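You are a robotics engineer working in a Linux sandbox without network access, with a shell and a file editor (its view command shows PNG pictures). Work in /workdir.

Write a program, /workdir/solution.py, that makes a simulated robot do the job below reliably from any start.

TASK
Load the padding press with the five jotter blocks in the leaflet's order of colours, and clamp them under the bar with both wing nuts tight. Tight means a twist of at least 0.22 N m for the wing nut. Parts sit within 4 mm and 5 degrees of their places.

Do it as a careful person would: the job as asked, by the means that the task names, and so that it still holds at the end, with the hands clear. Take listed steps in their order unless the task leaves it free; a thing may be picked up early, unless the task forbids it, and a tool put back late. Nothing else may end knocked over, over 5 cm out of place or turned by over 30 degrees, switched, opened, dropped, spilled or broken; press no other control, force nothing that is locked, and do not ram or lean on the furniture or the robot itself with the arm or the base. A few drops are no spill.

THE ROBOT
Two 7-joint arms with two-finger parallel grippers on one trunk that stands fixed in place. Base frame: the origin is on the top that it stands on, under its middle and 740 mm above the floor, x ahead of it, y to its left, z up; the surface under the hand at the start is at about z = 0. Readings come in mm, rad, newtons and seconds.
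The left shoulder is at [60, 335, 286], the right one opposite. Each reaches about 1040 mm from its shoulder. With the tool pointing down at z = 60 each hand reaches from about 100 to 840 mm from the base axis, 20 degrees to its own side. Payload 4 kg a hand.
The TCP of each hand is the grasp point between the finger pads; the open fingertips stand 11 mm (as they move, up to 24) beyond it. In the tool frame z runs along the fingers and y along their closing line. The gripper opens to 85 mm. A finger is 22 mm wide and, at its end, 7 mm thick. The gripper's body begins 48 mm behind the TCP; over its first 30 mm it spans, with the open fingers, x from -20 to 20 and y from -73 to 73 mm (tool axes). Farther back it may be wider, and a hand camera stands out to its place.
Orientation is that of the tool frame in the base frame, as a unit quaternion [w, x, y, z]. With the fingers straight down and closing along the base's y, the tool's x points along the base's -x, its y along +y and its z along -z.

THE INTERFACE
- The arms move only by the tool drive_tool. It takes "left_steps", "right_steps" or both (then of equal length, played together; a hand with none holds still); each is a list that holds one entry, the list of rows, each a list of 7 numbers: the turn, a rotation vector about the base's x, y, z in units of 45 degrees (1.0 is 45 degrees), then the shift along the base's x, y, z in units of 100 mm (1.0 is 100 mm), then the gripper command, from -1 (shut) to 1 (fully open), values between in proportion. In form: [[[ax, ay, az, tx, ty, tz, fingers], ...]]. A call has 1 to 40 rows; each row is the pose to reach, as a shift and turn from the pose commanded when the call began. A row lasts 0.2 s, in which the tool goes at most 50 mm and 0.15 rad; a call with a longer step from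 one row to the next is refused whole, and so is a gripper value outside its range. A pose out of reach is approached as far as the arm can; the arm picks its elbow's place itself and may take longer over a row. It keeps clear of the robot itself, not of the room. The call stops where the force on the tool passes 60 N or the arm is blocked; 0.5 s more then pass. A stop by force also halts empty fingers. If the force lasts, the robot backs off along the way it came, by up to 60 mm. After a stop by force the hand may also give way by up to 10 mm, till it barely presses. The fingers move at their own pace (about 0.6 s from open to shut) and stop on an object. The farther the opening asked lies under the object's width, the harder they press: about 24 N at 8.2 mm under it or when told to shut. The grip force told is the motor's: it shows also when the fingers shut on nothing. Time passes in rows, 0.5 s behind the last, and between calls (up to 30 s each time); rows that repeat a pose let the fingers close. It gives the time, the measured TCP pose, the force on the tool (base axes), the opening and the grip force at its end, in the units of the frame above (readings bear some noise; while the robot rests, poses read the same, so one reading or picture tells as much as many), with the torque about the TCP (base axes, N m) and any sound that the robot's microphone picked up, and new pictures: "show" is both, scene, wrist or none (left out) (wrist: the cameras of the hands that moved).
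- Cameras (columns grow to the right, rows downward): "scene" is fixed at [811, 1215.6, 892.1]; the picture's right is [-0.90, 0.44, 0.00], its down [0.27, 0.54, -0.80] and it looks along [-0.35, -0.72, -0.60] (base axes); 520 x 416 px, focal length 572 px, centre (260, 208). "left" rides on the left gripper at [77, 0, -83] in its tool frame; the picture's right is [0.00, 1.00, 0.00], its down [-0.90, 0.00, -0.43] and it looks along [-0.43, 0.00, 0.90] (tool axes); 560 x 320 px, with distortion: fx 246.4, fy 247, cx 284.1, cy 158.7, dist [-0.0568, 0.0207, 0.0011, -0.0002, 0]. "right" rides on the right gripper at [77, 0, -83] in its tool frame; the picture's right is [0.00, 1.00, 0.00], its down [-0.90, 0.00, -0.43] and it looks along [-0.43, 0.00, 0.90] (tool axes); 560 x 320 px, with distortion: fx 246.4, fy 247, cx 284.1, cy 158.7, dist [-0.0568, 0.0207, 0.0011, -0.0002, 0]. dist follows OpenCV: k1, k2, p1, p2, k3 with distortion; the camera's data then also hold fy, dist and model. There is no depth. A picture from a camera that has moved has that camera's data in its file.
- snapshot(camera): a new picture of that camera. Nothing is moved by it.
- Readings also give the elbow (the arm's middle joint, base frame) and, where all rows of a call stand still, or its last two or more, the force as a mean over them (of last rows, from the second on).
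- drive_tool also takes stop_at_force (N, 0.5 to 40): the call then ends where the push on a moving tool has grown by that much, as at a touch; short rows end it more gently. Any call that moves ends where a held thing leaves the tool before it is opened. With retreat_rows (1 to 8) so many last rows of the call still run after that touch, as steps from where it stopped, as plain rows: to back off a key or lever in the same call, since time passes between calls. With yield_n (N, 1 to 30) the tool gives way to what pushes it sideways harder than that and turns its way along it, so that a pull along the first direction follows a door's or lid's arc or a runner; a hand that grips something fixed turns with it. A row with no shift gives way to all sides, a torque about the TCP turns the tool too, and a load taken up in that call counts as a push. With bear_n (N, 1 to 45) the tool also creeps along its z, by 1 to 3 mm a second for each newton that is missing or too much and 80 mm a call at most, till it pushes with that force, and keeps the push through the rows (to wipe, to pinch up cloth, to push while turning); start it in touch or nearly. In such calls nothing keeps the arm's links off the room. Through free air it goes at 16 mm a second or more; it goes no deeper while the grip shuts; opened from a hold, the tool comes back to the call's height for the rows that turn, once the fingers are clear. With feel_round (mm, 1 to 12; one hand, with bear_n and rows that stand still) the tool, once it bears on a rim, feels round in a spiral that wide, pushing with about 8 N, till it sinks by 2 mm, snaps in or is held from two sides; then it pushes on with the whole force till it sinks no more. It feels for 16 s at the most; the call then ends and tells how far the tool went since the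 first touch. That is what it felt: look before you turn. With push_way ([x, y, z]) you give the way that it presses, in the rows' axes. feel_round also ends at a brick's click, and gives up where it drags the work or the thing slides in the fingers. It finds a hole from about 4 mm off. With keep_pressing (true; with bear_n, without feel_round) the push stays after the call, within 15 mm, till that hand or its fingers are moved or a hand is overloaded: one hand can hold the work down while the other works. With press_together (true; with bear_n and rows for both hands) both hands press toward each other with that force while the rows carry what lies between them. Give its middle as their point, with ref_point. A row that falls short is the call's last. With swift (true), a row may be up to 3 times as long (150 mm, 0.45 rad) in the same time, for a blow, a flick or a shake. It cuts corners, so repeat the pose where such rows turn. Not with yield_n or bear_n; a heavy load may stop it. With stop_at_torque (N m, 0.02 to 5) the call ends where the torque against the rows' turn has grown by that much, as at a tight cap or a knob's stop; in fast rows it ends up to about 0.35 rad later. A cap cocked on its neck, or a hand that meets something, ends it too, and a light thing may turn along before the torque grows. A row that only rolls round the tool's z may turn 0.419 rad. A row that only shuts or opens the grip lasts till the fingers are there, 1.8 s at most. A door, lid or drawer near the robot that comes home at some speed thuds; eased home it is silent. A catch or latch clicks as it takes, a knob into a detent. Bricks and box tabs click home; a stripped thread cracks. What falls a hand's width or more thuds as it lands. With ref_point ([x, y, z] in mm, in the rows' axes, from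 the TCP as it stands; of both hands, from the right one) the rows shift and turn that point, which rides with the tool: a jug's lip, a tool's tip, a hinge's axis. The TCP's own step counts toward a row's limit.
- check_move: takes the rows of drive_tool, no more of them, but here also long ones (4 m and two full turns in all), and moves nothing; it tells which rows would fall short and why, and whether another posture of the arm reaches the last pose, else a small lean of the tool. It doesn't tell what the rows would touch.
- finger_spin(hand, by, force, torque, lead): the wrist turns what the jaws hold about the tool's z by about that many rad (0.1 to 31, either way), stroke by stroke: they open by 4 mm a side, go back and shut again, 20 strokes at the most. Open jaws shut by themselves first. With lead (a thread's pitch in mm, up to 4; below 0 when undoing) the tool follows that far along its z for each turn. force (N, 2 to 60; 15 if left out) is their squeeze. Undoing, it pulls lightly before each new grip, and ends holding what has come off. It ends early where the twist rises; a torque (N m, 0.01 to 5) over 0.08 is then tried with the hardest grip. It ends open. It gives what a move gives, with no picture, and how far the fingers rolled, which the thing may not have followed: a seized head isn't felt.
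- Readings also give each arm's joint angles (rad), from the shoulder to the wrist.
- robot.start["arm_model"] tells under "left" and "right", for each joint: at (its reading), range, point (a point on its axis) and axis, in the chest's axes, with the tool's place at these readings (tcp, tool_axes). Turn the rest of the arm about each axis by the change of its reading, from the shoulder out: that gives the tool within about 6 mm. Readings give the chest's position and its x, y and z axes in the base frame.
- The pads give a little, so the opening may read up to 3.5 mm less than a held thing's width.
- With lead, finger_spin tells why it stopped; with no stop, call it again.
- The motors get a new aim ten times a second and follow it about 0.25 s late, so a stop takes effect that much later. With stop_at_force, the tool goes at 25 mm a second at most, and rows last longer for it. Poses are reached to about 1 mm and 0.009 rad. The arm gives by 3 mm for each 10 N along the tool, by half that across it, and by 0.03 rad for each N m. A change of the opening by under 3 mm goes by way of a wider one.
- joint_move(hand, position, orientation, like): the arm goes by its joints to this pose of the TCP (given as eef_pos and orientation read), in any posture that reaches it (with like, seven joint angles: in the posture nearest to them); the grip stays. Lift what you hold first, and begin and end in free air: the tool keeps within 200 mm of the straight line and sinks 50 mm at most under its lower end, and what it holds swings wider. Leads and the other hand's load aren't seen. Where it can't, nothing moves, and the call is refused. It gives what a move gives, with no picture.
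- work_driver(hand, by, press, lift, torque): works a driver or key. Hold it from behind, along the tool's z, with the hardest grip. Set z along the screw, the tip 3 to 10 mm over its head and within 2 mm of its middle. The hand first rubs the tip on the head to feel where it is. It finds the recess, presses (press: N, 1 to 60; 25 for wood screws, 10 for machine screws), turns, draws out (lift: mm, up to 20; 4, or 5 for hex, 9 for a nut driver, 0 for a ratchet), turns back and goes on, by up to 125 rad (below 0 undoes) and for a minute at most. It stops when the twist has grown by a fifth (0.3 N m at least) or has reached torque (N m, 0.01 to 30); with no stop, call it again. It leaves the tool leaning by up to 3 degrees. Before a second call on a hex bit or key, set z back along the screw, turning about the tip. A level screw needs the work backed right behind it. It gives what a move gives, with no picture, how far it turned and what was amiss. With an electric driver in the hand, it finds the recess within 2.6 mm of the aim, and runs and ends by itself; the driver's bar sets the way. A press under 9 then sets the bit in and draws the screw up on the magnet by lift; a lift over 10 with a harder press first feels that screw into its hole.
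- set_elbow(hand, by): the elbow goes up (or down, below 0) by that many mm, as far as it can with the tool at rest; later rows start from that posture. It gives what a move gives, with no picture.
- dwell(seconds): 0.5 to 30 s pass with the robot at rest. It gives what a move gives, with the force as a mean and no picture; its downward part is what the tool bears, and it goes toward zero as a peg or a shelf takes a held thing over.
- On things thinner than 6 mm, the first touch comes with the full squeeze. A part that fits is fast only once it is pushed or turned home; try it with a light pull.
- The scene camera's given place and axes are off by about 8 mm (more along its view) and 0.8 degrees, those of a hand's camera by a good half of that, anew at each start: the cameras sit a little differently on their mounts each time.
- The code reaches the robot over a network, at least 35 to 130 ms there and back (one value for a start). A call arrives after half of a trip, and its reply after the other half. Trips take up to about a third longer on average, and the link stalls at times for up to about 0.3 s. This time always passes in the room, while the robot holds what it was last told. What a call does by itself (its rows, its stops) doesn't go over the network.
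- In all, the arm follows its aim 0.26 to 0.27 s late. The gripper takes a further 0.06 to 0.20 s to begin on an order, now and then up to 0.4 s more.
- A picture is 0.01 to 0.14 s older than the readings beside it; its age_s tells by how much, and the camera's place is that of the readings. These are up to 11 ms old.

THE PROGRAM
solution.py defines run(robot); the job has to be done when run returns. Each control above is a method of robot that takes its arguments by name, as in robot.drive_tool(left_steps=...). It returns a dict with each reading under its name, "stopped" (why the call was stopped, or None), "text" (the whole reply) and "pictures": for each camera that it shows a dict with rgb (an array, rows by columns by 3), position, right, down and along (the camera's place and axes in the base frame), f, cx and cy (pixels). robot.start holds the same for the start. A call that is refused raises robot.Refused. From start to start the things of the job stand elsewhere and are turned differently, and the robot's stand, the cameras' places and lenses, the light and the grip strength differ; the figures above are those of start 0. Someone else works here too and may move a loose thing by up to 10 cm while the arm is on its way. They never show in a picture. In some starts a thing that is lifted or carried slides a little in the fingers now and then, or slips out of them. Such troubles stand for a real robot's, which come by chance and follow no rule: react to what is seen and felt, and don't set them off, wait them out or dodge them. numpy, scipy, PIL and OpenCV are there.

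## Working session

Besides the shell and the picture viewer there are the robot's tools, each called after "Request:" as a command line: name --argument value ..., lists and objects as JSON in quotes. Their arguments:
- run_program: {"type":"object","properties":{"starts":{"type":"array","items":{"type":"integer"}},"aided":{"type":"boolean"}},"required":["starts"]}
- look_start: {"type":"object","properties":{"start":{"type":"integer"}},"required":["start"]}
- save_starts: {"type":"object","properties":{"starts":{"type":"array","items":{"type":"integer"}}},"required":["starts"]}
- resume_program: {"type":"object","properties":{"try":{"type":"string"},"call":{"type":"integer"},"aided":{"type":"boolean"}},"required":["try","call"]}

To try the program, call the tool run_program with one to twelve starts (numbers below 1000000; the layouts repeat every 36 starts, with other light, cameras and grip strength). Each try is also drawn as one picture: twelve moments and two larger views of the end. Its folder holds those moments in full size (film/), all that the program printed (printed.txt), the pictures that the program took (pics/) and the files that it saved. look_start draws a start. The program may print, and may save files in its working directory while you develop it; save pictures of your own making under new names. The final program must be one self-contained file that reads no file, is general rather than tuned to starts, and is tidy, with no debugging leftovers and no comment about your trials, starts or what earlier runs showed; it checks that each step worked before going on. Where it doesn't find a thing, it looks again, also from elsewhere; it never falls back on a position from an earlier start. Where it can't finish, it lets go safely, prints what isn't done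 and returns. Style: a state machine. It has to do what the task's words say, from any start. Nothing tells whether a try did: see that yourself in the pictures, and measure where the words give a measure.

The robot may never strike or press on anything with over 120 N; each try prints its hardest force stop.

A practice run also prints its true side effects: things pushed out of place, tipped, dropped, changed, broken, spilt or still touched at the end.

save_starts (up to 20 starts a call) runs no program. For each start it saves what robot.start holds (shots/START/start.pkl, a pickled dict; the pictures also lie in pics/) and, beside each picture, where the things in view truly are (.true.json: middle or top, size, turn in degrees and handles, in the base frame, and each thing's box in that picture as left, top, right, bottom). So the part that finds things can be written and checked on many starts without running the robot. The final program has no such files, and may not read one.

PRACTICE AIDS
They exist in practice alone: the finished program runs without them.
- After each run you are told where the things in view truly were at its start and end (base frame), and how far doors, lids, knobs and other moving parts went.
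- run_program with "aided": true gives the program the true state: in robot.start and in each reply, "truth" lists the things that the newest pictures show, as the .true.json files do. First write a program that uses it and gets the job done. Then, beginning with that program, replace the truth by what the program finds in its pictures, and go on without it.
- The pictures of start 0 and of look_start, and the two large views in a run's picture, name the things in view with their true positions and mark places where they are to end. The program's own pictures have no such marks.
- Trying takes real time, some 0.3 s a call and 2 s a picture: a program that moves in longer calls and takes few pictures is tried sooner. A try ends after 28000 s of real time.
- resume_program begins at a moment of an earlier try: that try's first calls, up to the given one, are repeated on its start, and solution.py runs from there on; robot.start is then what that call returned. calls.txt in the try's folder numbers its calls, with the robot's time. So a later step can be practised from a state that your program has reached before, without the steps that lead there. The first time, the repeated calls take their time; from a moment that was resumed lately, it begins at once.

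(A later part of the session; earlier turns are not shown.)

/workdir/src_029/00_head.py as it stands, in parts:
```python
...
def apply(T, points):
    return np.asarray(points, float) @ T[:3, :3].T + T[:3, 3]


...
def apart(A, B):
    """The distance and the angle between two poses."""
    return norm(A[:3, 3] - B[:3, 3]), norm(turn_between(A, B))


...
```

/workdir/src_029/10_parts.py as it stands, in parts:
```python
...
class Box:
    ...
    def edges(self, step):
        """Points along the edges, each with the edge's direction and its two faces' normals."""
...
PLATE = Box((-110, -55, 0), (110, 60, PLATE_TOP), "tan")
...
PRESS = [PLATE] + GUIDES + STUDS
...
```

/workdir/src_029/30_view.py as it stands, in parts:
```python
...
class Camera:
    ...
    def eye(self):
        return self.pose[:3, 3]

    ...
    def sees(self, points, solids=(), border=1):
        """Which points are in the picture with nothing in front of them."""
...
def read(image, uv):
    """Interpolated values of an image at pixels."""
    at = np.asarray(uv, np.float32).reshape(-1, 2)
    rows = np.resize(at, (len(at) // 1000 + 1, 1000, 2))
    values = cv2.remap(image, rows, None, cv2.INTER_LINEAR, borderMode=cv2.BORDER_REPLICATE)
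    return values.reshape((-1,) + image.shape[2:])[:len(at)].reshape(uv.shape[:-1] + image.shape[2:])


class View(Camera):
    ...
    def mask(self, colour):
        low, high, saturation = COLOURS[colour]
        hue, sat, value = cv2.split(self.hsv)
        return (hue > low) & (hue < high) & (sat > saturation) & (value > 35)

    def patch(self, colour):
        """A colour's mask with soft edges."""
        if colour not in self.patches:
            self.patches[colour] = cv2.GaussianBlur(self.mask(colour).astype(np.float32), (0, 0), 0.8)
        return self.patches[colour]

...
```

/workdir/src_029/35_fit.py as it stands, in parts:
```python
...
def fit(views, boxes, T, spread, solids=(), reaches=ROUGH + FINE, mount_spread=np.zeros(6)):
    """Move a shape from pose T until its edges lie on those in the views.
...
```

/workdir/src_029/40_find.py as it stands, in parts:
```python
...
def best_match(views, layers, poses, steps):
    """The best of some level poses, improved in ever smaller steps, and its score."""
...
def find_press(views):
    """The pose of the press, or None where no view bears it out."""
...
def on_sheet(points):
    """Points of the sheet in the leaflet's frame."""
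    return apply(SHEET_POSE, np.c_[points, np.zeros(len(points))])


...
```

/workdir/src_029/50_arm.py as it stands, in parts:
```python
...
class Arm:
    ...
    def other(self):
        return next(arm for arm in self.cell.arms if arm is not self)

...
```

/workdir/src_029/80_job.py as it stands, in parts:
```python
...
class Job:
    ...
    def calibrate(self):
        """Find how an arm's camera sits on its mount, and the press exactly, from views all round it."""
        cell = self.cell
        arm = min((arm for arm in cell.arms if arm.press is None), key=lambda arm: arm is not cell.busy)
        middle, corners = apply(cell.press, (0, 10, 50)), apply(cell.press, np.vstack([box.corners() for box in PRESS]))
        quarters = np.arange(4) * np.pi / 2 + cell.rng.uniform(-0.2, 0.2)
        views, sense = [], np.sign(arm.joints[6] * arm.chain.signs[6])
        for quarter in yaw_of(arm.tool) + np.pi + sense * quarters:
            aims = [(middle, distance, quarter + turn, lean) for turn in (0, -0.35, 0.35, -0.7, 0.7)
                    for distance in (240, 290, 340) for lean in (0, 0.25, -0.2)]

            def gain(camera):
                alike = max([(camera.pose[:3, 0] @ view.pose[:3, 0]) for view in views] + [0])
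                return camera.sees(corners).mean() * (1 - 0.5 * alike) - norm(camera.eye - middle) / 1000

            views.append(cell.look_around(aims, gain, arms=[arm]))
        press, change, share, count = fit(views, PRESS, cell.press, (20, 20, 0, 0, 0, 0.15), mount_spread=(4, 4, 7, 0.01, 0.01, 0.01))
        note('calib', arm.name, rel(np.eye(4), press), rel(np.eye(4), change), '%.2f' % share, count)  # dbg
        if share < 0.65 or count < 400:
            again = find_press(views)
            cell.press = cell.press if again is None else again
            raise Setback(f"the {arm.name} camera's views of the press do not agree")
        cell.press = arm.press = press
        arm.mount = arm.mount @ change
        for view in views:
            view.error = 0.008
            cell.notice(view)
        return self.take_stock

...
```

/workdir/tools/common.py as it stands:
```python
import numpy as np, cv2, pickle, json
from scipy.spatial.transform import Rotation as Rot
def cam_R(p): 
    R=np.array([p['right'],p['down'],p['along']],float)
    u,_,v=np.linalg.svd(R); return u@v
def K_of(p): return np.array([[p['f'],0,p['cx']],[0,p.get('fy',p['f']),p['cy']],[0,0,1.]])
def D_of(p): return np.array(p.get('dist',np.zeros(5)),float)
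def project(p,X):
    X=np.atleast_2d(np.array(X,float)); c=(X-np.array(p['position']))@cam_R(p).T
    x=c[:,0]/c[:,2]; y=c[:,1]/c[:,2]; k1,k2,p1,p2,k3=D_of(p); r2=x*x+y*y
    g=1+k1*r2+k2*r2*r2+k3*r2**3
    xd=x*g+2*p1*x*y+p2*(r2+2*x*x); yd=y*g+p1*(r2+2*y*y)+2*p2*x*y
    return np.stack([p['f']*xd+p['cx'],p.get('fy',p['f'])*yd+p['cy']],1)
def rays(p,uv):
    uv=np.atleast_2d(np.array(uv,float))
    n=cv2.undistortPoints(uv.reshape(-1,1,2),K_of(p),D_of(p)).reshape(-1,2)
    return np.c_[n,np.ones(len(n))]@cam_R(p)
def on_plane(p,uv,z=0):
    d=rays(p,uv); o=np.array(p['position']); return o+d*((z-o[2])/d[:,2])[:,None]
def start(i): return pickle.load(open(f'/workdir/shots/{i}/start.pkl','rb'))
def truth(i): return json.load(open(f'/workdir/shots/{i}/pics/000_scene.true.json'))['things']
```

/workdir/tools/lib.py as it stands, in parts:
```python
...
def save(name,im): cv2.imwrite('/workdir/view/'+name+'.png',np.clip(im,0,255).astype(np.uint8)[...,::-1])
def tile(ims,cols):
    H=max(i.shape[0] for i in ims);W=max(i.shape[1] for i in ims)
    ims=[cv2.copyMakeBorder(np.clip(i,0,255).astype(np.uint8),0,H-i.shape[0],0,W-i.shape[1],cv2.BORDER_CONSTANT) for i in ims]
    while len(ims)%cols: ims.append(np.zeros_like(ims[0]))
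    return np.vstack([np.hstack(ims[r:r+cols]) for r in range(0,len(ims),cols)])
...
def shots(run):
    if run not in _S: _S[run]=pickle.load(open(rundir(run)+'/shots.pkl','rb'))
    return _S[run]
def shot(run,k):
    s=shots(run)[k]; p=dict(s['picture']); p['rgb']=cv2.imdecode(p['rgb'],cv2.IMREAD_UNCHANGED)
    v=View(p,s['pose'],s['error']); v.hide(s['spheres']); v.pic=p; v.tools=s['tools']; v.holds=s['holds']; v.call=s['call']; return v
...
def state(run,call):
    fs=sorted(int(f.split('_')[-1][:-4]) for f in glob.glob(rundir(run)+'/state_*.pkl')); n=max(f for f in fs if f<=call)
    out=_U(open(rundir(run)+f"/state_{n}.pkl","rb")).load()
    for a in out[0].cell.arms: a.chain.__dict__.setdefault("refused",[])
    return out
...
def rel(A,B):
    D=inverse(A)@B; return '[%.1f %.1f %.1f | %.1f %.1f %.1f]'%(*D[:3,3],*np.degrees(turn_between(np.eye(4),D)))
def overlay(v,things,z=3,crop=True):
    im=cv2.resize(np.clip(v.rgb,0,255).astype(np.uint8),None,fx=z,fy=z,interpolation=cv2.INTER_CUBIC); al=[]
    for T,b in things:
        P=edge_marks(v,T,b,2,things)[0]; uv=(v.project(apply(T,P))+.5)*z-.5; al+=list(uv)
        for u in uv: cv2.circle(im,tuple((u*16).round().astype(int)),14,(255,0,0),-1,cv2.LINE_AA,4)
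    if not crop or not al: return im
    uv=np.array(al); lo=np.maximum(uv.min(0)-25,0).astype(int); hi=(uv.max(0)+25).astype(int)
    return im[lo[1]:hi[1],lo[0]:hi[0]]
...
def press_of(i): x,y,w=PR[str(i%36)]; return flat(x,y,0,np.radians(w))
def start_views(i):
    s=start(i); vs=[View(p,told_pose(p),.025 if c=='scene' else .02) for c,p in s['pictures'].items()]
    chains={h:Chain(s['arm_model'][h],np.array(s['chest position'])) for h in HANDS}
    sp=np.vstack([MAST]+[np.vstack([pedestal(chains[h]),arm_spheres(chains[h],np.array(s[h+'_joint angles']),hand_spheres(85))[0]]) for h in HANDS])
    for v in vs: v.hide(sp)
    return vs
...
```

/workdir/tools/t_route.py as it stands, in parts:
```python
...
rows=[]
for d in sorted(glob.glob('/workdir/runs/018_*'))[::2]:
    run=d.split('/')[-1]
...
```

```bash
cd /workdir && cat src/30_view.py src/35_fit.py src/40_find.py src/42_slab.py src/44_nut.py
```

```text
# ---------------------------------------------------------------- pictures

# Hue range in degrees and least saturation, once the bench is balanced to grey.
COLOURS = {"blue": (190, 222, 0.27), "green": (88, 150, 0.2), "yellow": (44.5, 80, 0.2),
           "orange": (23, 44.5, 0.27), "pink": (280, 350, 0.16),
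           "tan": (24.5, 44.5, 0.27), "brown": (5, 24, 0.27)}
# The hues of the leaflet's drawings, against its paper.
PRINTED_HUES = {"blue": 207, "green": 112, "yellow": 50, "orange": 23, "pink": 338}


class Camera:
    """A lens at a pose."""

    def __init__(self, lens, T):
        self.size = np.array(lens["rgb"].shape[1::-1])
        self.focal = np.array([lens["f"], lens.get("fy", lens["f"])], float)
        self.centre = np.array([lens["cx"], lens["cy"]], float)
        self.dist = np.array(lens.get("dist", np.zeros(5)), float)
        self.pose = T
        self.hidden = np.zeros(lens["rgb"].shape[:2], np.uint8)

    @property
    def eye(self):
        return self.pose[:3, 3]

    def project(self, points, camera=None):
        """Pixels of points; those outside the lens's field land far off the picture."""
        camera = self.pose if camera is None else camera
        local = (np.asarray(points, float) - camera[:3, 3]) @ camera[:3, :3]
        depth = np.maximum(local[..., 2], 1e-3)
        x, y = np.clip(local[..., 0] / depth, -9, 9), np.clip(local[..., 1] / depth, -9, 9)
        r2 = np.minimum(x * x + y * y, 3.0)
        k1, k2, p1, p2, k3 = self.dist
        radial = 1 + r2 * (k1 + r2 * (k2 + r2 * k3))
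        bent = np.stack([x * radial + 2 * p1 * x * y + p2 * (r2 + 2 * x * x),
                         y * radial + 2 * p2 * x * y + p1 * (r2 + 2 * y * y)], -1)
        return bent * self.focal + self.centre

    def rays(self, uv):
        K = np.array([[self.focal[0], 0, self.centre[0]], [0, self.focal[1], self.centre[1]], [0, 0, 1]])
        xy = cv2.undistortPoints(np.asarray(uv, float).reshape(-1, 1, 2), K, self.dist)[:, 0]
        return np.c_[xy, np.ones(len(xy))] @ self.pose[:3, :3].T

    def on_level(self, uv, z):
        """Where the pixels' rays meet a level plane."""
        rays = self.rays(uv)
        return self.eye + rays * ((z - self.eye[2]) / np.minimum(rays[:, 2], -1e-3))[:, None]

    def hide(self, spheres):
        """Mark the pixels that some spheres cover."""
        ways = spheres[:, :3] - self.eye
        ahead = ways @ self.pose[:3, 2] > 1.2 * spheres[:, 3]
        ways, radii = ways[ahead], spheres[ahead, 3]
        a = unit(np.cross(ways, self.pose[:3, 0]))
        b = unit(np.cross(ways, a))
        ring = np.exp(1j * np.linspace(0, 2 * np.pi, 10, endpoint=False))[:, None]
        rims = (ways + self.eye)[:, None] + 1.1 * radii[:, None, None] * (ring.real * a[:, None] + ring.imag * b[:, None])
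        for outline in self.project(rims):
            cv2.fillConvexPoly(self.hidden, outline.round().astype(np.int32), 1)

    def without(self, solids):
        """This camera with the pixels that some solids cover left out."""
        other = copy.copy(self)
        other.hidden = self.hidden.copy()
        for T, box in solids:
            points = apply(T, np.vstack([box.corners(), box.edges(12.0)[:, 0]]))
            points = points[unit(points - self.eye) @ self.pose[:3, 2] > 0.4]
            if len(points) > 2:
                cv2.fillConvexPoly(other.hidden, cv2.convexHull(self.project(points).round().astype(np.int32)), 1)
        return other

    def shows(self, uv, border=1):
        """Which pixels are in the picture and not covered by the robot."""
        inside = ((uv > border) & (uv < self.size - 1 - border)).all(-1)
        at = np.where(inside[..., None], uv + 0.5, 0).astype(int)
        return inside & (self.hidden[at[..., 1], at[..., 0]] == 0)

    def sees(self, points, solids=(), border=1):
        """Which points are in the picture with nothing in front of them."""
        seen = self.shows(self.project(points), border)
        for T, box in solids:
            eye = apply(inverse(T), self.eye)
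            seen &= box.entry(eye, apply(inverse(T), points) - eye) > 0.99
        return seen


def told_pose(picture):
    axes = np.array([picture["right"], picture["down"], picture["along"]], float).T
    return pose(picture["position"], Rotation.from_matrix(axes).as_rotvec())


def read(image, uv):
    """Interpolated values of an image at pixels."""
    at = np.asarray(uv, np.float32).reshape(-1, 2)
    rows = np.resize(at, (len(at) // 1000 + 1, 1000, 2))
    values = cv2.remap(image, rows, None, cv2.INTER_LINEAR, borderMode=cv2.BORDER_REPLICATE)
    return values.reshape((-1,) + image.shape[2:])[:len(at)].reshape(uv.shape[:-1] + image.shape[2:])


class View(Camera):
    """A picture, with the bench balanced to a middle grey; error is how far off its rays may point."""

    def __init__(self, picture, T, error):
        super().__init__(picture, T)
        self.error = error
        rgb = np.asarray(picture["rgb"], np.float32)
        self.rgb = rgb * self.gains(rgb[::5, ::5].reshape(-1, 3))
        self.hsv = cv2.cvtColor(cv2.GaussianBlur(self.rgb, (0, 0), 0.7), cv2.COLOR_RGB2HSV)
        red, green, blue = cv2.split(self.rgb)
        self.tones = np.dstack([(red + green + blue) / 3, red - green, (red + green) / 2 - blue])
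        self.patches = {}

    @staticmethod
    def gains(colours):
        low, high = colours.min(1), colours.max(1)
        greys = colours[(low > 50) & (high < 245) & (high - low < 0.22 * high)]
        if len(greys) < 50:
            return np.ones(3, np.float32)
        warmth = greys[:, 0] / greys[:, 1]
        bench = np.median(greys[np.abs(warmth - np.percentile(warmth, 30)) < 0.025], 0)
        return (128 / bench).astype(np.float32)

    def light(self):
        return cv2.GaussianBlur(np.log(self.tones[..., 0] + 20), (0, 0), 0.8)

    def grain(self):
        """The direction across edges, as cosine and sine of its double angle, faded where they are faint."""
        gy, gx = np.gradient(self.light)
        return np.dstack([gx * gx - gy * gy, 2 * gx * gy]) / (gx * gx + gy * gy + 0.03 ** 2)[..., None]

    def mask(self, colour):
        low, high, saturation = COLOURS[colour]
        hue, sat, value = cv2.split(self.hsv)
        return (hue > low) & (hue < high) & (sat > saturation) & (value > 35)

    def patch(self, colour):
        """A colour's mask with soft edges."""
        if colour not in self.patches:
            self.patches[colour] = cv2.GaussianBlur(self.mask(colour).astype(np.float32), (0, 0), 0.8)
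        return self.patches[colour]

    def blobs(self, colour, z, least_pixels=25):
        """Patches of a colour as rectangles on a level: pose, length, width, and whether cut off."""
        mask = cv2.morphologyEx((self.mask(colour) > self.hidden).astype(np.uint8), cv2.MORPH_OPEN, np.ones((3, 3)))
        for outline in cv2.findContours(mask, cv2.RETR_EXTERNAL, cv2.CHAIN_APPROX_NONE)[0]:
            if cv2.contourArea(outline) < least_pixels:
                continue
            uv = outline[:, 0].astype(float)
            (x, y), (a, b), angle = cv2.minAreaRect(self.on_level(uv, z)[:, :2].astype(np.float32))
            whole = self.shows(uv + 2 * unit(uv - uv.mean(0))).mean() > 0.97
            yield flat(x, y, 0, np.radians(angle + 90 * (b > a))), max(a, b), min(a, b), not whole



# ---------------------------------------------------------------- fitting shapes to edges

ROUGH, FINE = (14, 14, 10, 7, 5), (3, 2, 2)


def edge_marks(view, T, box, reach, solids):
    """Where a picture shows a box's edges, within reach pixels of where they are expected.

    A long reach goes by the outline of the box's colour, a short one by any sharp step.
    Gives the edge points, the ways across them in the picture, the places along those, and weights.
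    """
    points, along, first, second = box.edges(4.0).transpose(1, 0, 2)
    to_eye = unit(apply(inverse(T), view.eye) - points)
    a, b = (to_eye * first).sum(1), (to_eye * second).sum(1)
    rough = reach > max(FINE)
    if rough:
        keep = (a * b < 0) & (box.distance(points + second) > 0.5)
    else:
        keep = (np.maximum(a, b) > 0.05) & (points[:, 2] > box.low[2])
    keep &= view.sees(apply(T, points + 0.3 * (first + second)), solids, 3)
    points, along, outward = points[keep], along[keep], (first + second)[keep]
    uv = view.project(apply(T, points))
    tangent = view.project(apply(T, points + along)) - uv
    weight, tangent = np.minimum(norm(tangent), 1.0), unit(tangent)
    across = tangent[:, ::-1] * (1, -1)
    across *= np.sign(((view.project(apply(T, points + outward)) - uv) * across).sum(1))[:, None]
    if not len(points):
        return points, across, weight, weight
    steps = np.linspace(-reach - 1, reach + 1, 45)
    strip = uv[:, None, None] + steps[:, None, None] * across[:, None, None] + [[-1.5], [0], [1.5]] * tangent[:, None, None]
    if rough:
        profile = read(view.patch(box.colour), strip).mean(2)
        strength = np.maximum(profile[:, :-4] - profile[:, 4:], 0) * 2 * view.shows(strip[:, 4:, 1])
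    else:
        profile = read(view.tones, strip).mean(2)
        strength = norm(profile[:, :-8] - profile[:, 8:]) / 20
    steps = steps[(45 - strength.shape[1]) // 2:][:strength.shape[1]]
    peak = (strength * np.exp(-0.5 * (steps / reach) ** 2)).argmax(1)
    height = strength[np.arange(len(peak)), peak]
    crest = np.maximum(strength - height[:, None] / 2, 0) * (np.abs(steps - steps[peak, None]) < 1.3)
    place = (uv * across).sum(1) + crest @ steps / (crest.sum(1) + 1e-9)
    found = (height > 0.25) & (peak > 0) & (peak < len(steps) - 1)
    return points, across, place, weight * np.minimum(height, 1) * found + 1e-9


def fit(views, boxes, T, spread, solids=(), reaches=ROUGH + FINE, mount_spread=np.zeros(6)):
    """Move a shape from pose T until its edges lie on those in the views.

    The spreads tell how far off the pose and the cameras' common mount may be, in their own axes.
    Gives the pose, the change of the mount, and the share and the number of edge points that agree.
    """
    spread, x = np.r_[spread, mount_spread], np.zeros(12)
    free, cameras = np.flatnonzero(spread), [view.pose for view in views]

    def poses(x):
        change = x * spread
        return T @ pose(change[:3], change[3:6]), pose(change[6:9], change[9:])

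    def misses(x):
        thing, mount = poses(x)
        return np.concatenate([(view.project(apply(thing, points), camera @ mount) * across).sum(1) - place
                               for view, camera, (points, across, place, _) in zip(views, cameras, marks)])

    for reach in reaches:
        thing = poses(x)[0]
        hiding = list(solids) + [(thing, box) for box in boxes]
        marks = [[np.concatenate(part) for part in zip(*[edge_marks(view, thing, box, reach, hiding)
                                                         for box in boxes if box.colour])] for view in views]
        trust, miss = np.concatenate([mark[3] for mark in marks]), misses(x)
        J = np.array([(misses(x + 1e-3 * np.eye(12)[k]) - miss) / 1e-3 for k in free]).T
        step = np.zeros(len(free))
        for scale in reach * np.geomspace(1, 0.25, 8):
            weight = trust / (scale ** 2 + (miss + J @ step) ** 2) / 4
            step = np.linalg.solve(J.T @ (J * weight[:, None]) + np.eye(len(free)), -J.T @ (weight * miss) - x[free])
        x[free] += step
        for view, camera in zip(views, cameras):
            view.pose = camera @ poses(x)[1]
    agree = (np.abs(misses(x)) < 1.0) & (trust > 0.05)
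    return *poses(x), agree.sum() / max(len(agree), 1), agree.sum()

# ---------------------------------------------------------------- finding the press and the leaflet

def match(views, layers, poses):
    """How well each level pose explains the views.

    A layer is a set of points of the thing, a function that gives an image, and a weight.
    """
    turns = spins(UP, poses[:, 2])
    score = np.zeros(len(poses))
    for points, image_of, weight in layers:
        world = points @ turns.transpose(0, 2, 1) + np.c_[poses[:, :2], np.zeros(len(poses))][:, None]
        total, count = 0.0, 0.1 * len(points)
        for view in views:
            uv = view.project(world)
            seen = view.shows(uv)
            total = total + (read(image_of(view), uv) * seen).sum(1)
            count = count + seen.sum(1)
        score += weight * total / count
    return score


def best_match(views, layers, poses, steps):
    """The best of some level poses, improved in ever smaller steps, and its score."""
    for scale in (1, 0.5, 0.25):
        best = poses[match(views, layers, poses).argmax()]
        poses = best + grid(*[(-1, -0.5, 0, 0.5, 1)] * 3) * steps * scale
    score = match(views, layers, poses)
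    x, y, yaw = poses[score.argmax()]
    return flat(x, y, 0, yaw), score.max()


def find_press(views):
    """The pose of the press, or None where no view bears it out."""
    images = {}

    def image(*colours):
        for view in views:
            images[view, colours] = np.any([view.mask(c) for c in colours], 0).astype(np.float32)
        return lambda view: images[view, colours]

    top = np.r_[grid(range(-100, 101, 25), (-48, -25), [PLATE_TOP]), grid((-100, 0, 100), (0, 25, 48), [PLATE_TOP])]
    around = np.r_[grid(range(-100, 101, 50), (-80, 80), [10]), grid((-135, 135), (-40, 0, 40), [10])]
    guides = np.r_[grid((-50, 50), [36], (50, 70, 90)), grid((-62, 62), (12, 30), (50, 70, 90))]
    layers = [(top, image("tan"), 1), (around, image("tan"), -1), (guides, image("brown"), 0.6)]
    seeds = [T[:2, 3] for view in views for T, length, width, _ in view.blobs("tan", PLATE_TOP, 60)
             if 120 < length < 330 and 40 < width < 230 and norm(T[:2, 3]) < 900]
    if not seeds:
        return None
    spots = np.unique(np.round((np.array(seeds)[:, None] + grid(*[(-30, 0, 30)] * 2)) / 30).reshape(-1, 2), axis=0)
    poses = np.array([(x, y, yaw) for x, y in spots * 30 for yaw in np.radians(range(0, 360, 15))])
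    rough, _ = best_match(views, layers, poses, (24, 24, 0.2))
    found = []
    for view in views:
        if view.sees(apply(rough, top)).mean() > 0.3:
            T, _, share, count = fit([view], PRESS, rough, (20, 20, 0, 0, 0, 0.15))
            if share > 0.65 and count > 130:
                found.append((count / view.error, T))
    return max(found, key=first)[1] if found else None


def on_sheet(points):
    """Points of the sheet in the leaflet's frame."""
    return apply(SHEET_POSE, np.c_[points, np.zeros(len(points))])


def find_leaflet(view, press):
    """The pose of the leaflet, by its rows of drawings on blank paper, and how well it matches."""
    light = cv2.GaussianBlur(np.log(view.rgb.min(2) + 5), (0, 0), 1.2)
    image = np.clip(3 * (light - cv2.GaussianBlur(light, (0, 0), 14)), -1, 0.5)
    ink = (PANELS[:, None] + [(0, 0), (-16, -3), (14, -5), (-6, 12)]).reshape(-1, 2)
    blank = (PANELS[:, None] + [(-20, -38), (20, -38), (-20, 44), (20, 42), (40, 20)]).reshape(-1, 2)
    title, margins = grid(range(-180, 181, 40), [282]), grid((-206, 206), range(20, 290, 40))
    layers = [(on_sheet(points), lambda view: image, weight)
              for points, weight in ((blank, 1), (ink, -1), (title, -0.2), (margins, 0.2))]
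    poses = grid(range(-240, 241, 14), range(20, 350, 14), np.radians(range(-24, 25, 4)))
    poses = np.c_[apply(press, poses * (1, 1, 0))[:, :2], poses[:, 2] + yaw_of(press)]
    return best_match([view], layers, poses, (12, 12, 0.06))


def read_steps(view, leaflet):
    """The block colours that a view shows, by step; empty unless they fit the leaflet's layout."""
    steps = {}
    for step, icon in enumerate(STEP_ICONS):
        uv = view.project(apply(leaflet, on_sheet(icon + grid(range(-18, 19, 2), range(-14, 15, 2)))))
        if view.shows(uv).mean() < 0.8:
            continue
        colours = read(view.rgb, uv)[view.shows(uv)] + 1
        colours /= np.median(colours[colours.sum(1) >= np.percentile(colours.sum(1), 60)], 0)
        chroma = np.ptp(colours, axis=1)
        vivid = colours[chroma >= np.percentile(chroma, 95)].mean(0)
        hue = cv2.cvtColor(vivid[None, None], cv2.COLOR_RGB2HSV)[0, 0, 0]
        off, steps[step] = min((abs(wrap(hue - printed, 360)), name) for name, printed in PRINTED_HUES.items())
        if off > 22 or np.ptp(vivid) < 0.13:
            return {}
    return steps if len(set(steps.values())) == len(steps) >= 3 else {}


# ---------------------------------------------------------------- finding the loose parts

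def shows_colour(view, T, box, unseen=0.0):
    """The share of a slab's top that has its colour in a view."""
    uv = view.project(apply(T, grid(*[np.linspace(6 - half, half - 6, 7) for half in box.half[:2]], [box.high[2]])))
    shown = view.shows(uv)
    return read(view.patch(box.colour), uv)[shown].mean() if shown.mean() > 0.25 + 0.5 * unseen else unseen


def find_slab(view, box, solids):
    """The pose of a block or the bar on the bench and how well it matches, or None and 0."""
    view, (a, b), top = view.without(solids), box.half[:2], box.high[2]
    inside = grid(np.linspace(-a + 7, a - 7, 7), (-b + 6, 0, b - 6), [top])
    beside = grid(np.linspace(-a, a, 6), (-b - 14, b + 14), [top / 2])
    beyond = grid((-a - 14, a + 14), (-b + 8, 0, b - 8), [top / 2])
    layers = [(points, lambda view: view.patch(box.colour), weight)
              for points, weight in ((inside, 1), (beside, -0.8), (beyond, -0.8))]
    best = (None, 0.0)
    for seed, length, width, _ in view.blobs(box.colour, top, 40):
        if length < a or width < b * 0.7 or norm(seed[:2, 3]) > 1100:
            continue
        poses = grid(*[(-30, -15, 0, 15, 30)] * 2, np.radians(range(0, 180, 15))) + (*seed[:2, 3], 0)
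        T, score = best_match([view], layers, poses, (12, 12, 0.2))
        if score > 0.45:
            T, _, share, count = fit([view], [box], T, (15, 15, 0, 0, 0, 0.2), solids, (7, 5) + FINE)
            whole = view.sees(apply(T, inside)).mean()
            if share > 0.5 and score * whole > best[1]:
                best = (T, score * whole)
    return best


def circle(radius, z, count):
    """Points of a level circle with its direction at each."""
    angles = (np.arange(count) + 0.5) / count * 2 * np.pi
    out = np.c_[np.cos(angles), np.sin(angles), np.zeros(count)]
    return np.stack([radius * out + z * UP, np.cross(UP, out)], 1)


def wing_outline(faces, shares):
    """Points of the edges of a nut's wings, so far along each, with the edge's direction there."""
    found = []
    for side, face in grid((-1, 1), faces):
        corners = np.c_[side * WING[:, 0], np.full(len(WING), face * 1.75), WING[:, 1]]
        found += [(a + share * (b - a), unit(b - a)) for a, b, along in zip(corners, corners[1:], shares) for share in along]
    return np.array(found)


HUB_OUTLINE = np.vstack([circle(HUB_RADIUS, HUB_TOP, 24), circle(BORE_RADIUS, HUB_TOP, 16)])
WING_OUTLINE = np.vstack([wing_outline((-1, 1), [(0.3, 0.7), (0.15, 0.4, 0.6, 0.85), (0.5,), (0.3, 0.7)]),
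                          [((x * side, y, 21.5), (0, 1, 0)) for x, side, y in grid(WING[1:3, 0], (-1, 1), (-0.7, 0.7))]])
UPRIGHT_OUTLINE = np.vstack([HUB_OUTLINE, WING_OUTLINE])


def drawn(view, outline, poses):
    """An outline's pixels for each pose, and the grain that it would give the picture there."""
    turns = poses[:, :3, :3].transpose(0, 2, 1)
    points = outline[:, 0] @ turns + poses[:, None, :3, 3]
    uv = view.project(points)
    x, y = np.moveaxis(unit(view.project(points + outline[:, 1] @ turns) - uv), -1, 0)
    return uv, np.stack([y * y - x * x, -2 * x * y], -1)


def outline_match(view, outline, poses):
    """How well the picture's edges run along an outline, for each pose: 1 at best, 0 by chance."""
    uv, grain = drawn(view, outline, poses)
    return ((read(view.grain, uv) * grain).sum(-1) * view.shows(uv)).mean(1)


def nudged(T, steps):
    """Poses near T; a step is a shift along x, y, z and a turn about z, in T's axes."""
    poses = np.tile(np.eye(4), (len(steps), 1, 1))
    poses[:, :3, 3], poses[:, :3, :3] = steps[:, :3], spins(UP, steps[:, 3])
    return T @ poses


def fit_nut(views, T, shift=(2, 2, 0), turn=np.pi / 2):
    """The pose of a nut within some shift and turn of T, and how well its hub and wings match."""
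    def best(outline, T, limits, count):
        poses = nudged(T, grid(*[np.linspace(-limit, limit, count if limit else 1) for limit in limits]))
        scores = np.mean([outline_match(view, outline, poses) for view in views], 0)
        return poses[scores.argmax()], scores.max()

    shift = np.array(shift, float)
    T, _ = best(HUB_OUTLINE, T, (*shift, 0), int(shift.max() * 2.5) + 1)
    T, wings = best(WING_OUTLINE, T, (0, 0, 0, turn), 73)
    T, _ = best(UPRIGHT_OUTLINE, T, (*0.6 * (shift > 0), min(turn, 0.04)), 7)
    return T, *[np.mean([outline_match(view, outline, T[None])[0] for view in views]) for outline in (HUB_OUTLINE, WING_OUTLINE)]


def find_nuts(view, solids, reach=520.0):
    """Poses of what may be upright nuts on the bench, found by their dark bores, each with how well it matches."""
    view = view.without(solids)
    dark = (view.light == ndimage.minimum_filter(view.light, 3)) & (view.light < ndimage.uniform_filter(view.light, 11) - 0.02)
    uv = np.argwhere(dark & (ndimage.uniform_filter(view.hsv[..., 1], 11) < 0.45))[:, ::-1].astype(float)
    bores = view.on_level(np.vstack([uv[view.shows(uv)], view.centre]), HUB_TOP)
    near = (bores[norm(bores - view.eye) < reach, None] + grid((-1.6, 0, 1.6), (-1.6, 0, 1.6), [-HUB_TOP])).reshape(-1, 3)
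    if not len(near):
        return []
    poses = nudged(np.eye(4), np.c_[near, np.zeros(len(near))])
    scores, guesses = outline_match(view, HUB_OUTLINE[::2], poses), []
    for k in np.argsort(-scores)[:120]:
        if scores[k] > 0.15 and all(norm(near[k] - T[:3, 3]) > 12 for T in guesses):
            guesses.append(poses[k])
    return sorted((fit_nut([view], T) for T in guesses[:6]), key=lambda nut: -nut[1] - nut[2])
```

```bash
cd /workdir && export OMP_NUM_THREADS=1 OPENBLAS_NUM_THREADS=1 && cat > /tmp/t.py <<'E'
import sys,re; sys.path.insert(0,'/workdir/tools')
from lib import *
run='029_start22'; print([s['call'] for s in shots(run)][:22])
job,nm=state(run,12); print(nm,rel(np.eye(4),job.cell.press))
vs=[shot(run,k) for k in range(9)]
def small(v,T): 
    im=overlay(v,[(T,b) for b in PRESS],1,False); return im
save('a',tile([small(v,job.cell.press) for v in vs[:3]+vs[5:8]],3))
print(rel(np.eye(4),find_press(vs[:3])))
for k in (5,9,13):
    vv=[shot(run,j) for j in range(k,k+4)]; T=find_press(vv); print(k,T is not None and rel(np.eye(4),T))
E
timeout 300 python3 /tmp/t.py; grep -v '^  #.*\(joint\|drive\)' runs/029_start22/log.txt | head -20 | cut -c1-150
```

```text
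[0, 0, 0, 3, 5, 7, 9, 11, 13, 16, 18, 20, 23, 25, 27, 29, 31, 33, 38, 40, 43, 46]
calibrate [266.9 261.2 0.0 | -0.0 -0.0 -135.1]
[266.9 261.2 0.0 | -0.0 -0.0 -135.1]
5 False
9 False
13 False
== take_stock  call 0  t 0 
== locate_press  call 0  t 0 
  #0 picture 0
  #0 picture 1
  #0 picture 2
== take_stock  call 2  t 2 
== read_leaflet  call 2  t 2 
  #3 picture 3
  #5 picture 4
leaflet [54.0 274.1 0.0 | 0.0 0.0 7.6] 1.38 {0: 'blue', 1: 'green', 2: 'yellow', 3: 'orange', 4: 'pink'}
== take_stock  call 5  t 7 
== calibrate  call 5  t 7 
  #7 picture 5
  #9 picture 6
  #11 picture 7
  #13 picture 8
calib left [259.9 267.4 0.0 | -0.0 -0.0 -127.0] [2.5 1.4 3.9 | 0.2 0.3 -0.0] 0.13 184
SETBACK the left camera's views of the press do not agree
== back_off  call 13  t 29 
== take_stock  call 14  t 33 
```

View /workdir/view/a.png

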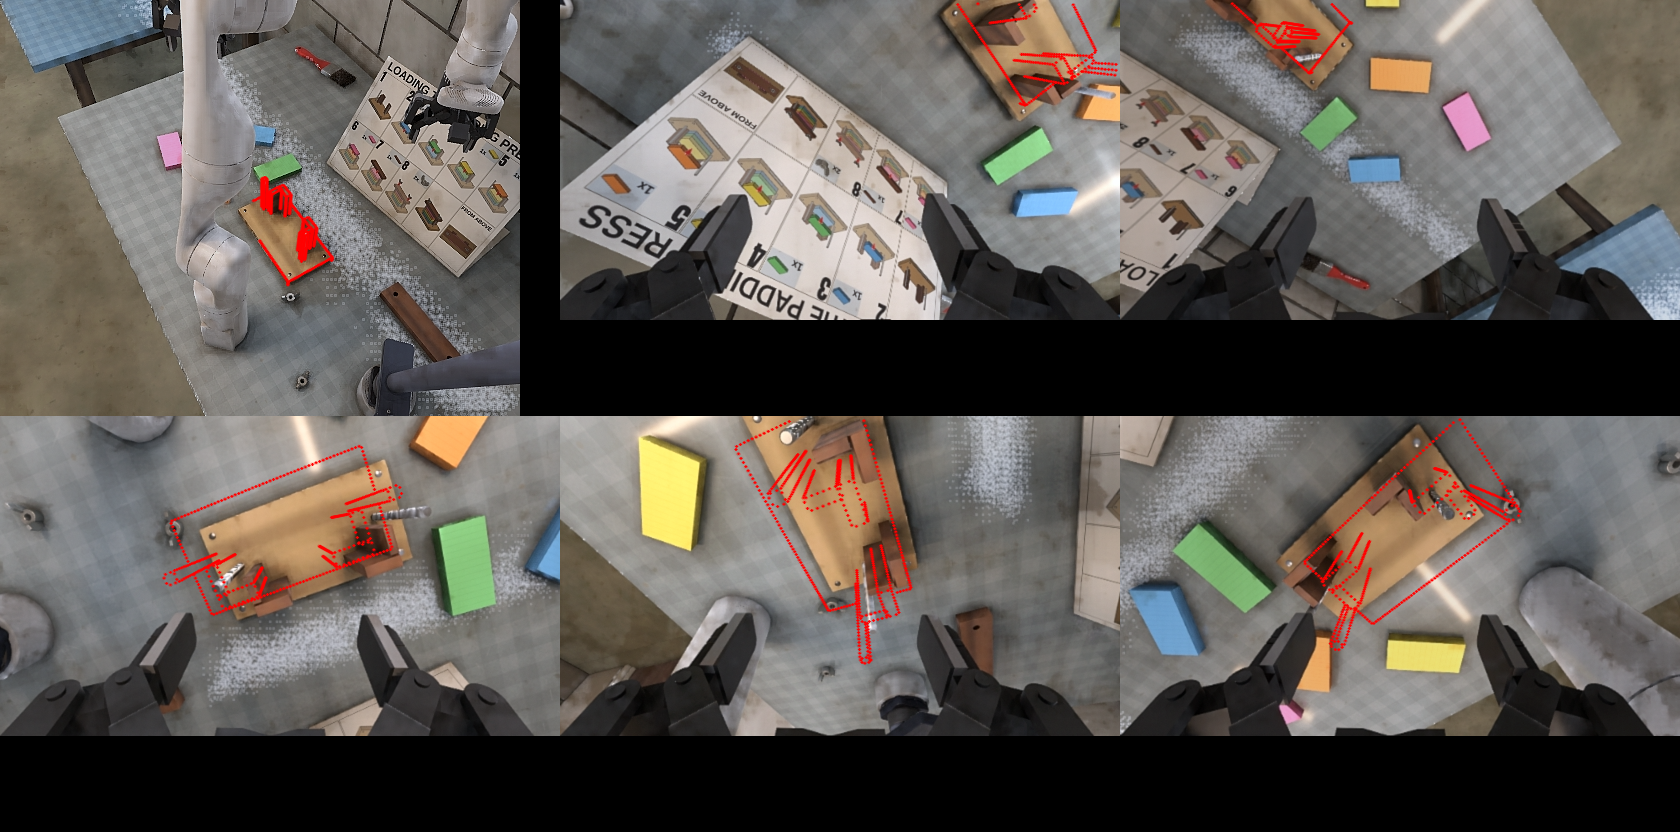

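```bash
cd /workdir && export OMP_NUM_THREADS=1 OPENBLAS_NUM_THREADS=1 && cat > /tmp/t.py <<'E'
import sys,re; sys.path.insert(0,'/workdir/tools')
from lib import *
import lib
run='029_start22'
bm=lib.best_match; ft=lib.fit
def b2(*a):
    r=bm(*a); print(' rough',rel(np.eye(4),r[0]),r[1]); return r
def f2(*a,**k):
    r=ft(*a,**k); print('  fit',rel(np.eye(4),r[0]),r[2:]); return r
lib.best_match=b2; lib.fit=f2
for k in (5,9):
    vv=[shot(run,j) for j in range(k,k+4)]; T=find_press(vv); print(k,T is not None and rel(np.eye(4),T))
E
timeout 300 python3 /tmp/t.py
```

```text
 rough [300.0 267.0 0.0 | -0.0 -0.0 -135.0] 1.4455456496319927
  fit [298.3 264.3 0.0 | -0.0 -0.0 -136.2] (np.float64(0.47075208913649025), np.int64(169))
  fit [297.6 267.8 0.0 | -0.0 -0.0 -136.7] (np.float64(0.4592833876221498), np.int64(141))
  fit [305.5 267.3 0.0 | -0.0 -0.0 -135.2] (np.float64(0.4441340782122905), np.int64(159))
  fit [304.0 262.3 0.0 | -0.0 -0.0 -136.2] (np.float64(0.47076023391812866), np.int64(161))
5 False
 rough [300.0 267.0 0.0 | -0.0 -0.0 -136.4] 1.448266718517719
  fit [304.7 264.0 0.0 | -0.0 -0.0 -136.8] (np.float64(0.4523809523809524), np.int64(152))
  fit [301.4 269.8 0.0 | -0.0 -0.0 -135.3] (np.float64(0.5538057742782152), np.int64(211))
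  fit [295.4 268.0 0.0 | -0.0 -0.0 -135.4] (np.float64(0.44542772861356933), np.int64(151))
  fit [300.2 261.0 0.0 | -0.0 -0.0 -135.7] (np.float64(0.5295857988165681), np.int64(179))
9 False
```

```bash
cd /workdir && export OMP_NUM_THREADS=1 OPENBLAS_NUM_THREADS=1 && python3 - <<'E'
p='src/40_find.py'; s=open(p).read()
s=s.replace('''def find_press(views):
    """The pose of the press, or None where no view bears it out."""
    images = {}

    def image(*colours):
        for view in views:
            images[view, colours] = np.any([view.mask(c) for c in colours], 0).astype(np.float32)
        return lambda view: images[view, colours]

    top =''','''def sketch_press(views):
    """The rough pose of the press, by its colours; or None."""
    top =''')
s=s.replace('''    layers = [(top, image("tan"), 1), (around, image("tan"), -1), (guides, image("brown"), 0.6)]
''','''    layers = [(top, "tan", 1), (around, "tan", -1), (guides, "brown", 0.6)]
''')
s=s.replace('''    rough, _ = best_match(views, layers, poses, (24, 24, 0.2))
    found = []
    for view in views:
        if view.sees(apply(rough, top)).mean() > 0.3:
            T, _, share, count = fit([view], PRESS, rough, (20, 20, 0, 0, 0, 0.15))
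''','''    return best_match(views, layers, poses, (24, 24, 0.2))[0]


def fit_press(views, T):
    """Fit the press, and the camera's mount along with it."""
    return fit(views, PRESS, T, (20, 20, 0, 0, 0, 0.15), mount_spread=(4, 4, 7, 0.01, 0.01, 0.01))


def find_press(views):
    """The pose of the press, or None where no view bears it out."""
    rough, found = sketch_press(views), []
    for view in views if rough is not None else ():
        if view.sees(apply(rough, PLATE.edges(25.0)[:, 0])).mean() > 0.3:
            T, _, share, count = fit_press([copy.copy(view)], rough)
''')
s=s.replace('''    A layer is a set of points of the thing, a function that gives an image, and a weight.''','''    A layer is a set of points of the thing, the shade that is read at them, and a weight.''')
s=s.replace("for points, image_of, weight in layers","for points, shade, weight in layers").replace("read(image_of(view), uv)","read(view.patch(shade), uv)")
s=s.replace('''    light = cv2.GaussianBlur(np.log(view.rgb.min(2) + 5), (0, 0), 1.2)
    image = np.clip(3 * (light - cv2.GaussianBlur(light, (0, 0), 14)), -1, 0.5)
''','''    light = cv2.GaussianBlur(np.log(view.rgb.min(2) + 5), (0, 0), 1.2)
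    view.patches["paper"] = np.clip(3 * (light - cv2.GaussianBlur(light, (0, 0), 14)), -1, 0.5)
''')
s=s.replace('''    layers = [(on_sheet(points), lambda view: image, weight)
              for points, weight in ((blank, 1), (ink, -1), (title, -0.2), (margins, 0.2))]''','''    layers = [(on_sheet(points), "paper", weight)
              for points, weight in ((blank, 1), (ink, -1), (title, -0.2), (margins, 0.2))]''')
open(p,'w').write(s)
p='src/42_slab.py'; s=open(p).read()
s=s.replace('''    layers = [(points, lambda view: view.patch(box.colour), weight)
              for points, weight in ((inside, 1), (beside, -0.8), (beyond, -0.8))]''','''    layers = [(inside, box.colour, 1), (beside, box.colour, -0.8), (beyond, box.colour, -0.8)]''')
open(p,'w').write(s)
p='src/80_job.py'; s=open(p).read()
s=s.replace('''        press, change, share, count = fit(views, PRESS, cell.press, (20, 20, 0, 0, 0, 0.15), mount_spread=(4, 4, 7, 0.01, 0.01, 0.01))
''','''        rough = sketch_press(views) if arm.other.press is None else None
        press, change, share, count = fit_press(views, cell.press if rough is None else rough)
''')
s=s.replace('''            again = find_press(views)
            cell.press = cell.press if again is None else again
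''','''            cell.press = cell.press if rough is None else rough
''')
open(p,'w').write(s)
E
cat > /tmp/t.py <<'E'
import sys,re; sys.path.insert(0,'/workdir/tools')
from lib import *
out=[]
for i in range(36):
    T=find_press(start_views(i)); out.append('None' if T is None else '%d/%d'%(apart(T,press_of(i))[0],np.degrees(apart(T,press_of(i))[1])))
print(' '.join(out))
for d in sorted(glob.glob('/workdir/runs/029_*')+glob.glob('/workdir/runs/018_*')):
    run=d.split('/')[-1]; L=open(d+'/log.txt').read()
    ks=[int(k) for k in re.findall(r'picture (\d+)',L[L.index('== calibrate'):L.index('\ncalib ')])]
    vv=[shot(run,k) for k in ks]; R=sketch_press(vv); P,ch,sh,n=fit_press(vv,R); print(run[-7:],'%.1f'%apart(R,P)[0],'%.2f'%sh,n,end='; ')
E
timeout 500 python3 /tmp/t.py
```

```text
2/0 16/0 3/0 2/0 10/0 5/0 16/0 9/0 4/0 15/0 3/0 3/0 4/0 3/0 11/0 6/0 9/0 2/0 20/0 20/0 28/158 6/0 2/0 3/0 None 17/0 11/0 2/0 1/0 1/0 2/0 9/0 5/0 2/0 1/0 None
start10 2.2 0.82 1115; start11 2.5 0.83 1126; start20 2.0 0.86 1156; start21 2.0 0.87 1203; start24 2.2 0.85 1136; start25 0.4 0.87 1207; _start4 2.3 0.84 1125; _start5 3.5 0.84 1173; _start6 4.0 0.84 1160; _start7 2.1 0.83 1165; _start8 3.1 0.84 1061; _start9 3.6 0.85 1146; start12 1.5 0.85 1234; start13 3.8 0.84 1124; start14 3.1 0.86 1229; start15 1.5 0.88 1219; start16 1.5 0.84 1179; start17 3.0 0.86 1122; start18 2.4 0.84 1215; start19 4.0 0.83 1121; start22 2.2 0.84 1146; start23 1.5 0.77 1062; start26 3.1 0.88 1176; start27 2.5 0.83 1133; 
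```

```bash
cd /workdir && export OMP_NUM_THREADS=1 OPENBLAS_NUM_THREADS=1 && cat > /tmp/t.py <<'E'
import sys,re; sys.path.insert(0,'/workdir/tools')
from lib import *
import lib
bm=lib.best_match; ft=lib.fit
def b2(*a):
    r=bm(*a); print(' rough',rel(np.eye(4),r[0]),'%.2f'%r[1]); return r
def f2(*a,**k):
    r=ft(*a,**k); print('  fit',rel(np.eye(4),r[0]),'%.2f'%r[2],r[3]); return r
lib.best_match=b2; lib.fit=f2
for i in (20,24,35):
    print(i,rel(np.eye(4),press_of(i))); find_press(start_views(i))
exec(open('/workdir/src_029/40_find.py').read(),lib.__dict__); bm=lib.best_match; lib.best_match=b2
for i in (20,24,35):
    print('old',i); lib.find_press(start_views(i))
save('a',tile([v.rgb for i in (20,24,35) for v in start_views(i)],3))
E
timeout 500 python3 /tmp/t.py
```

```text
20 [225.0 100.0 0.0 | 0.0 0.0 -90.0]
 rough [249.0 102.0 0.0 | 0.0 0.0 71.5] 0.69
  fit [253.8 102.1 0.0 | 0.0 0.0 68.2] 0.92 151
  fit [251.0 104.4 0.0 | 0.0 0.0 75.8] 0.40 49
24 [275.0 150.0 0.0 | 0.0 0.0 -90.0]
 rough [384.0 270.0 0.0 | -0.0 -0.0 -170.7] 0.52
  fit [382.3 272.2 0.0 | -0.0 -0.0 -171.2] 0.33 91
  fit [373.1 277.4 0.0 | 0.0 0.0 177.5] 0.24 56
  fit [375.6 288.1 0.0 | 0.0 0.0 175.3] 0.28 50
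35 [302.3 -195.1 0.0 | 0.0 0.0 -45.1]
 rough [315.0 -156.0 0.0 | 0.0 0.0 -47.1] 1.21
  fit [310.6 -163.7 0.0 | 0.0 0.0 -44.2] 0.64 262
old 20
 rough [255.0 84.0 0.0 | 0.0 0.0 72.9] 0.74
  fit [264.8 84.2 0.0 | 0.0 0.0 77.3] 0.80 87
  fit [252.3 104.5 0.0 | 0.0 0.0 76.5] 0.41 50
old 24
 rough [384.0 270.0 0.0 | -0.0 -0.0 -170.7] 0.54
  fit [383.5 272.9 0.0 | -0.0 -0.0 -171.4] 0.32 89
  fit [372.5 285.7 0.0 | 0.0 0.0 178.9] 0.17 44
  fit [374.7 289.7 0.0 | 0.0 0.0 175.2] 0.28 49
old 35
 rough [312.0 -162.0 0.0 | 0.0 0.0 -42.8] 1.26
  fit [321.4 -162.6 0.0 | 0.0 0.0 -44.4] 0.64 262
```

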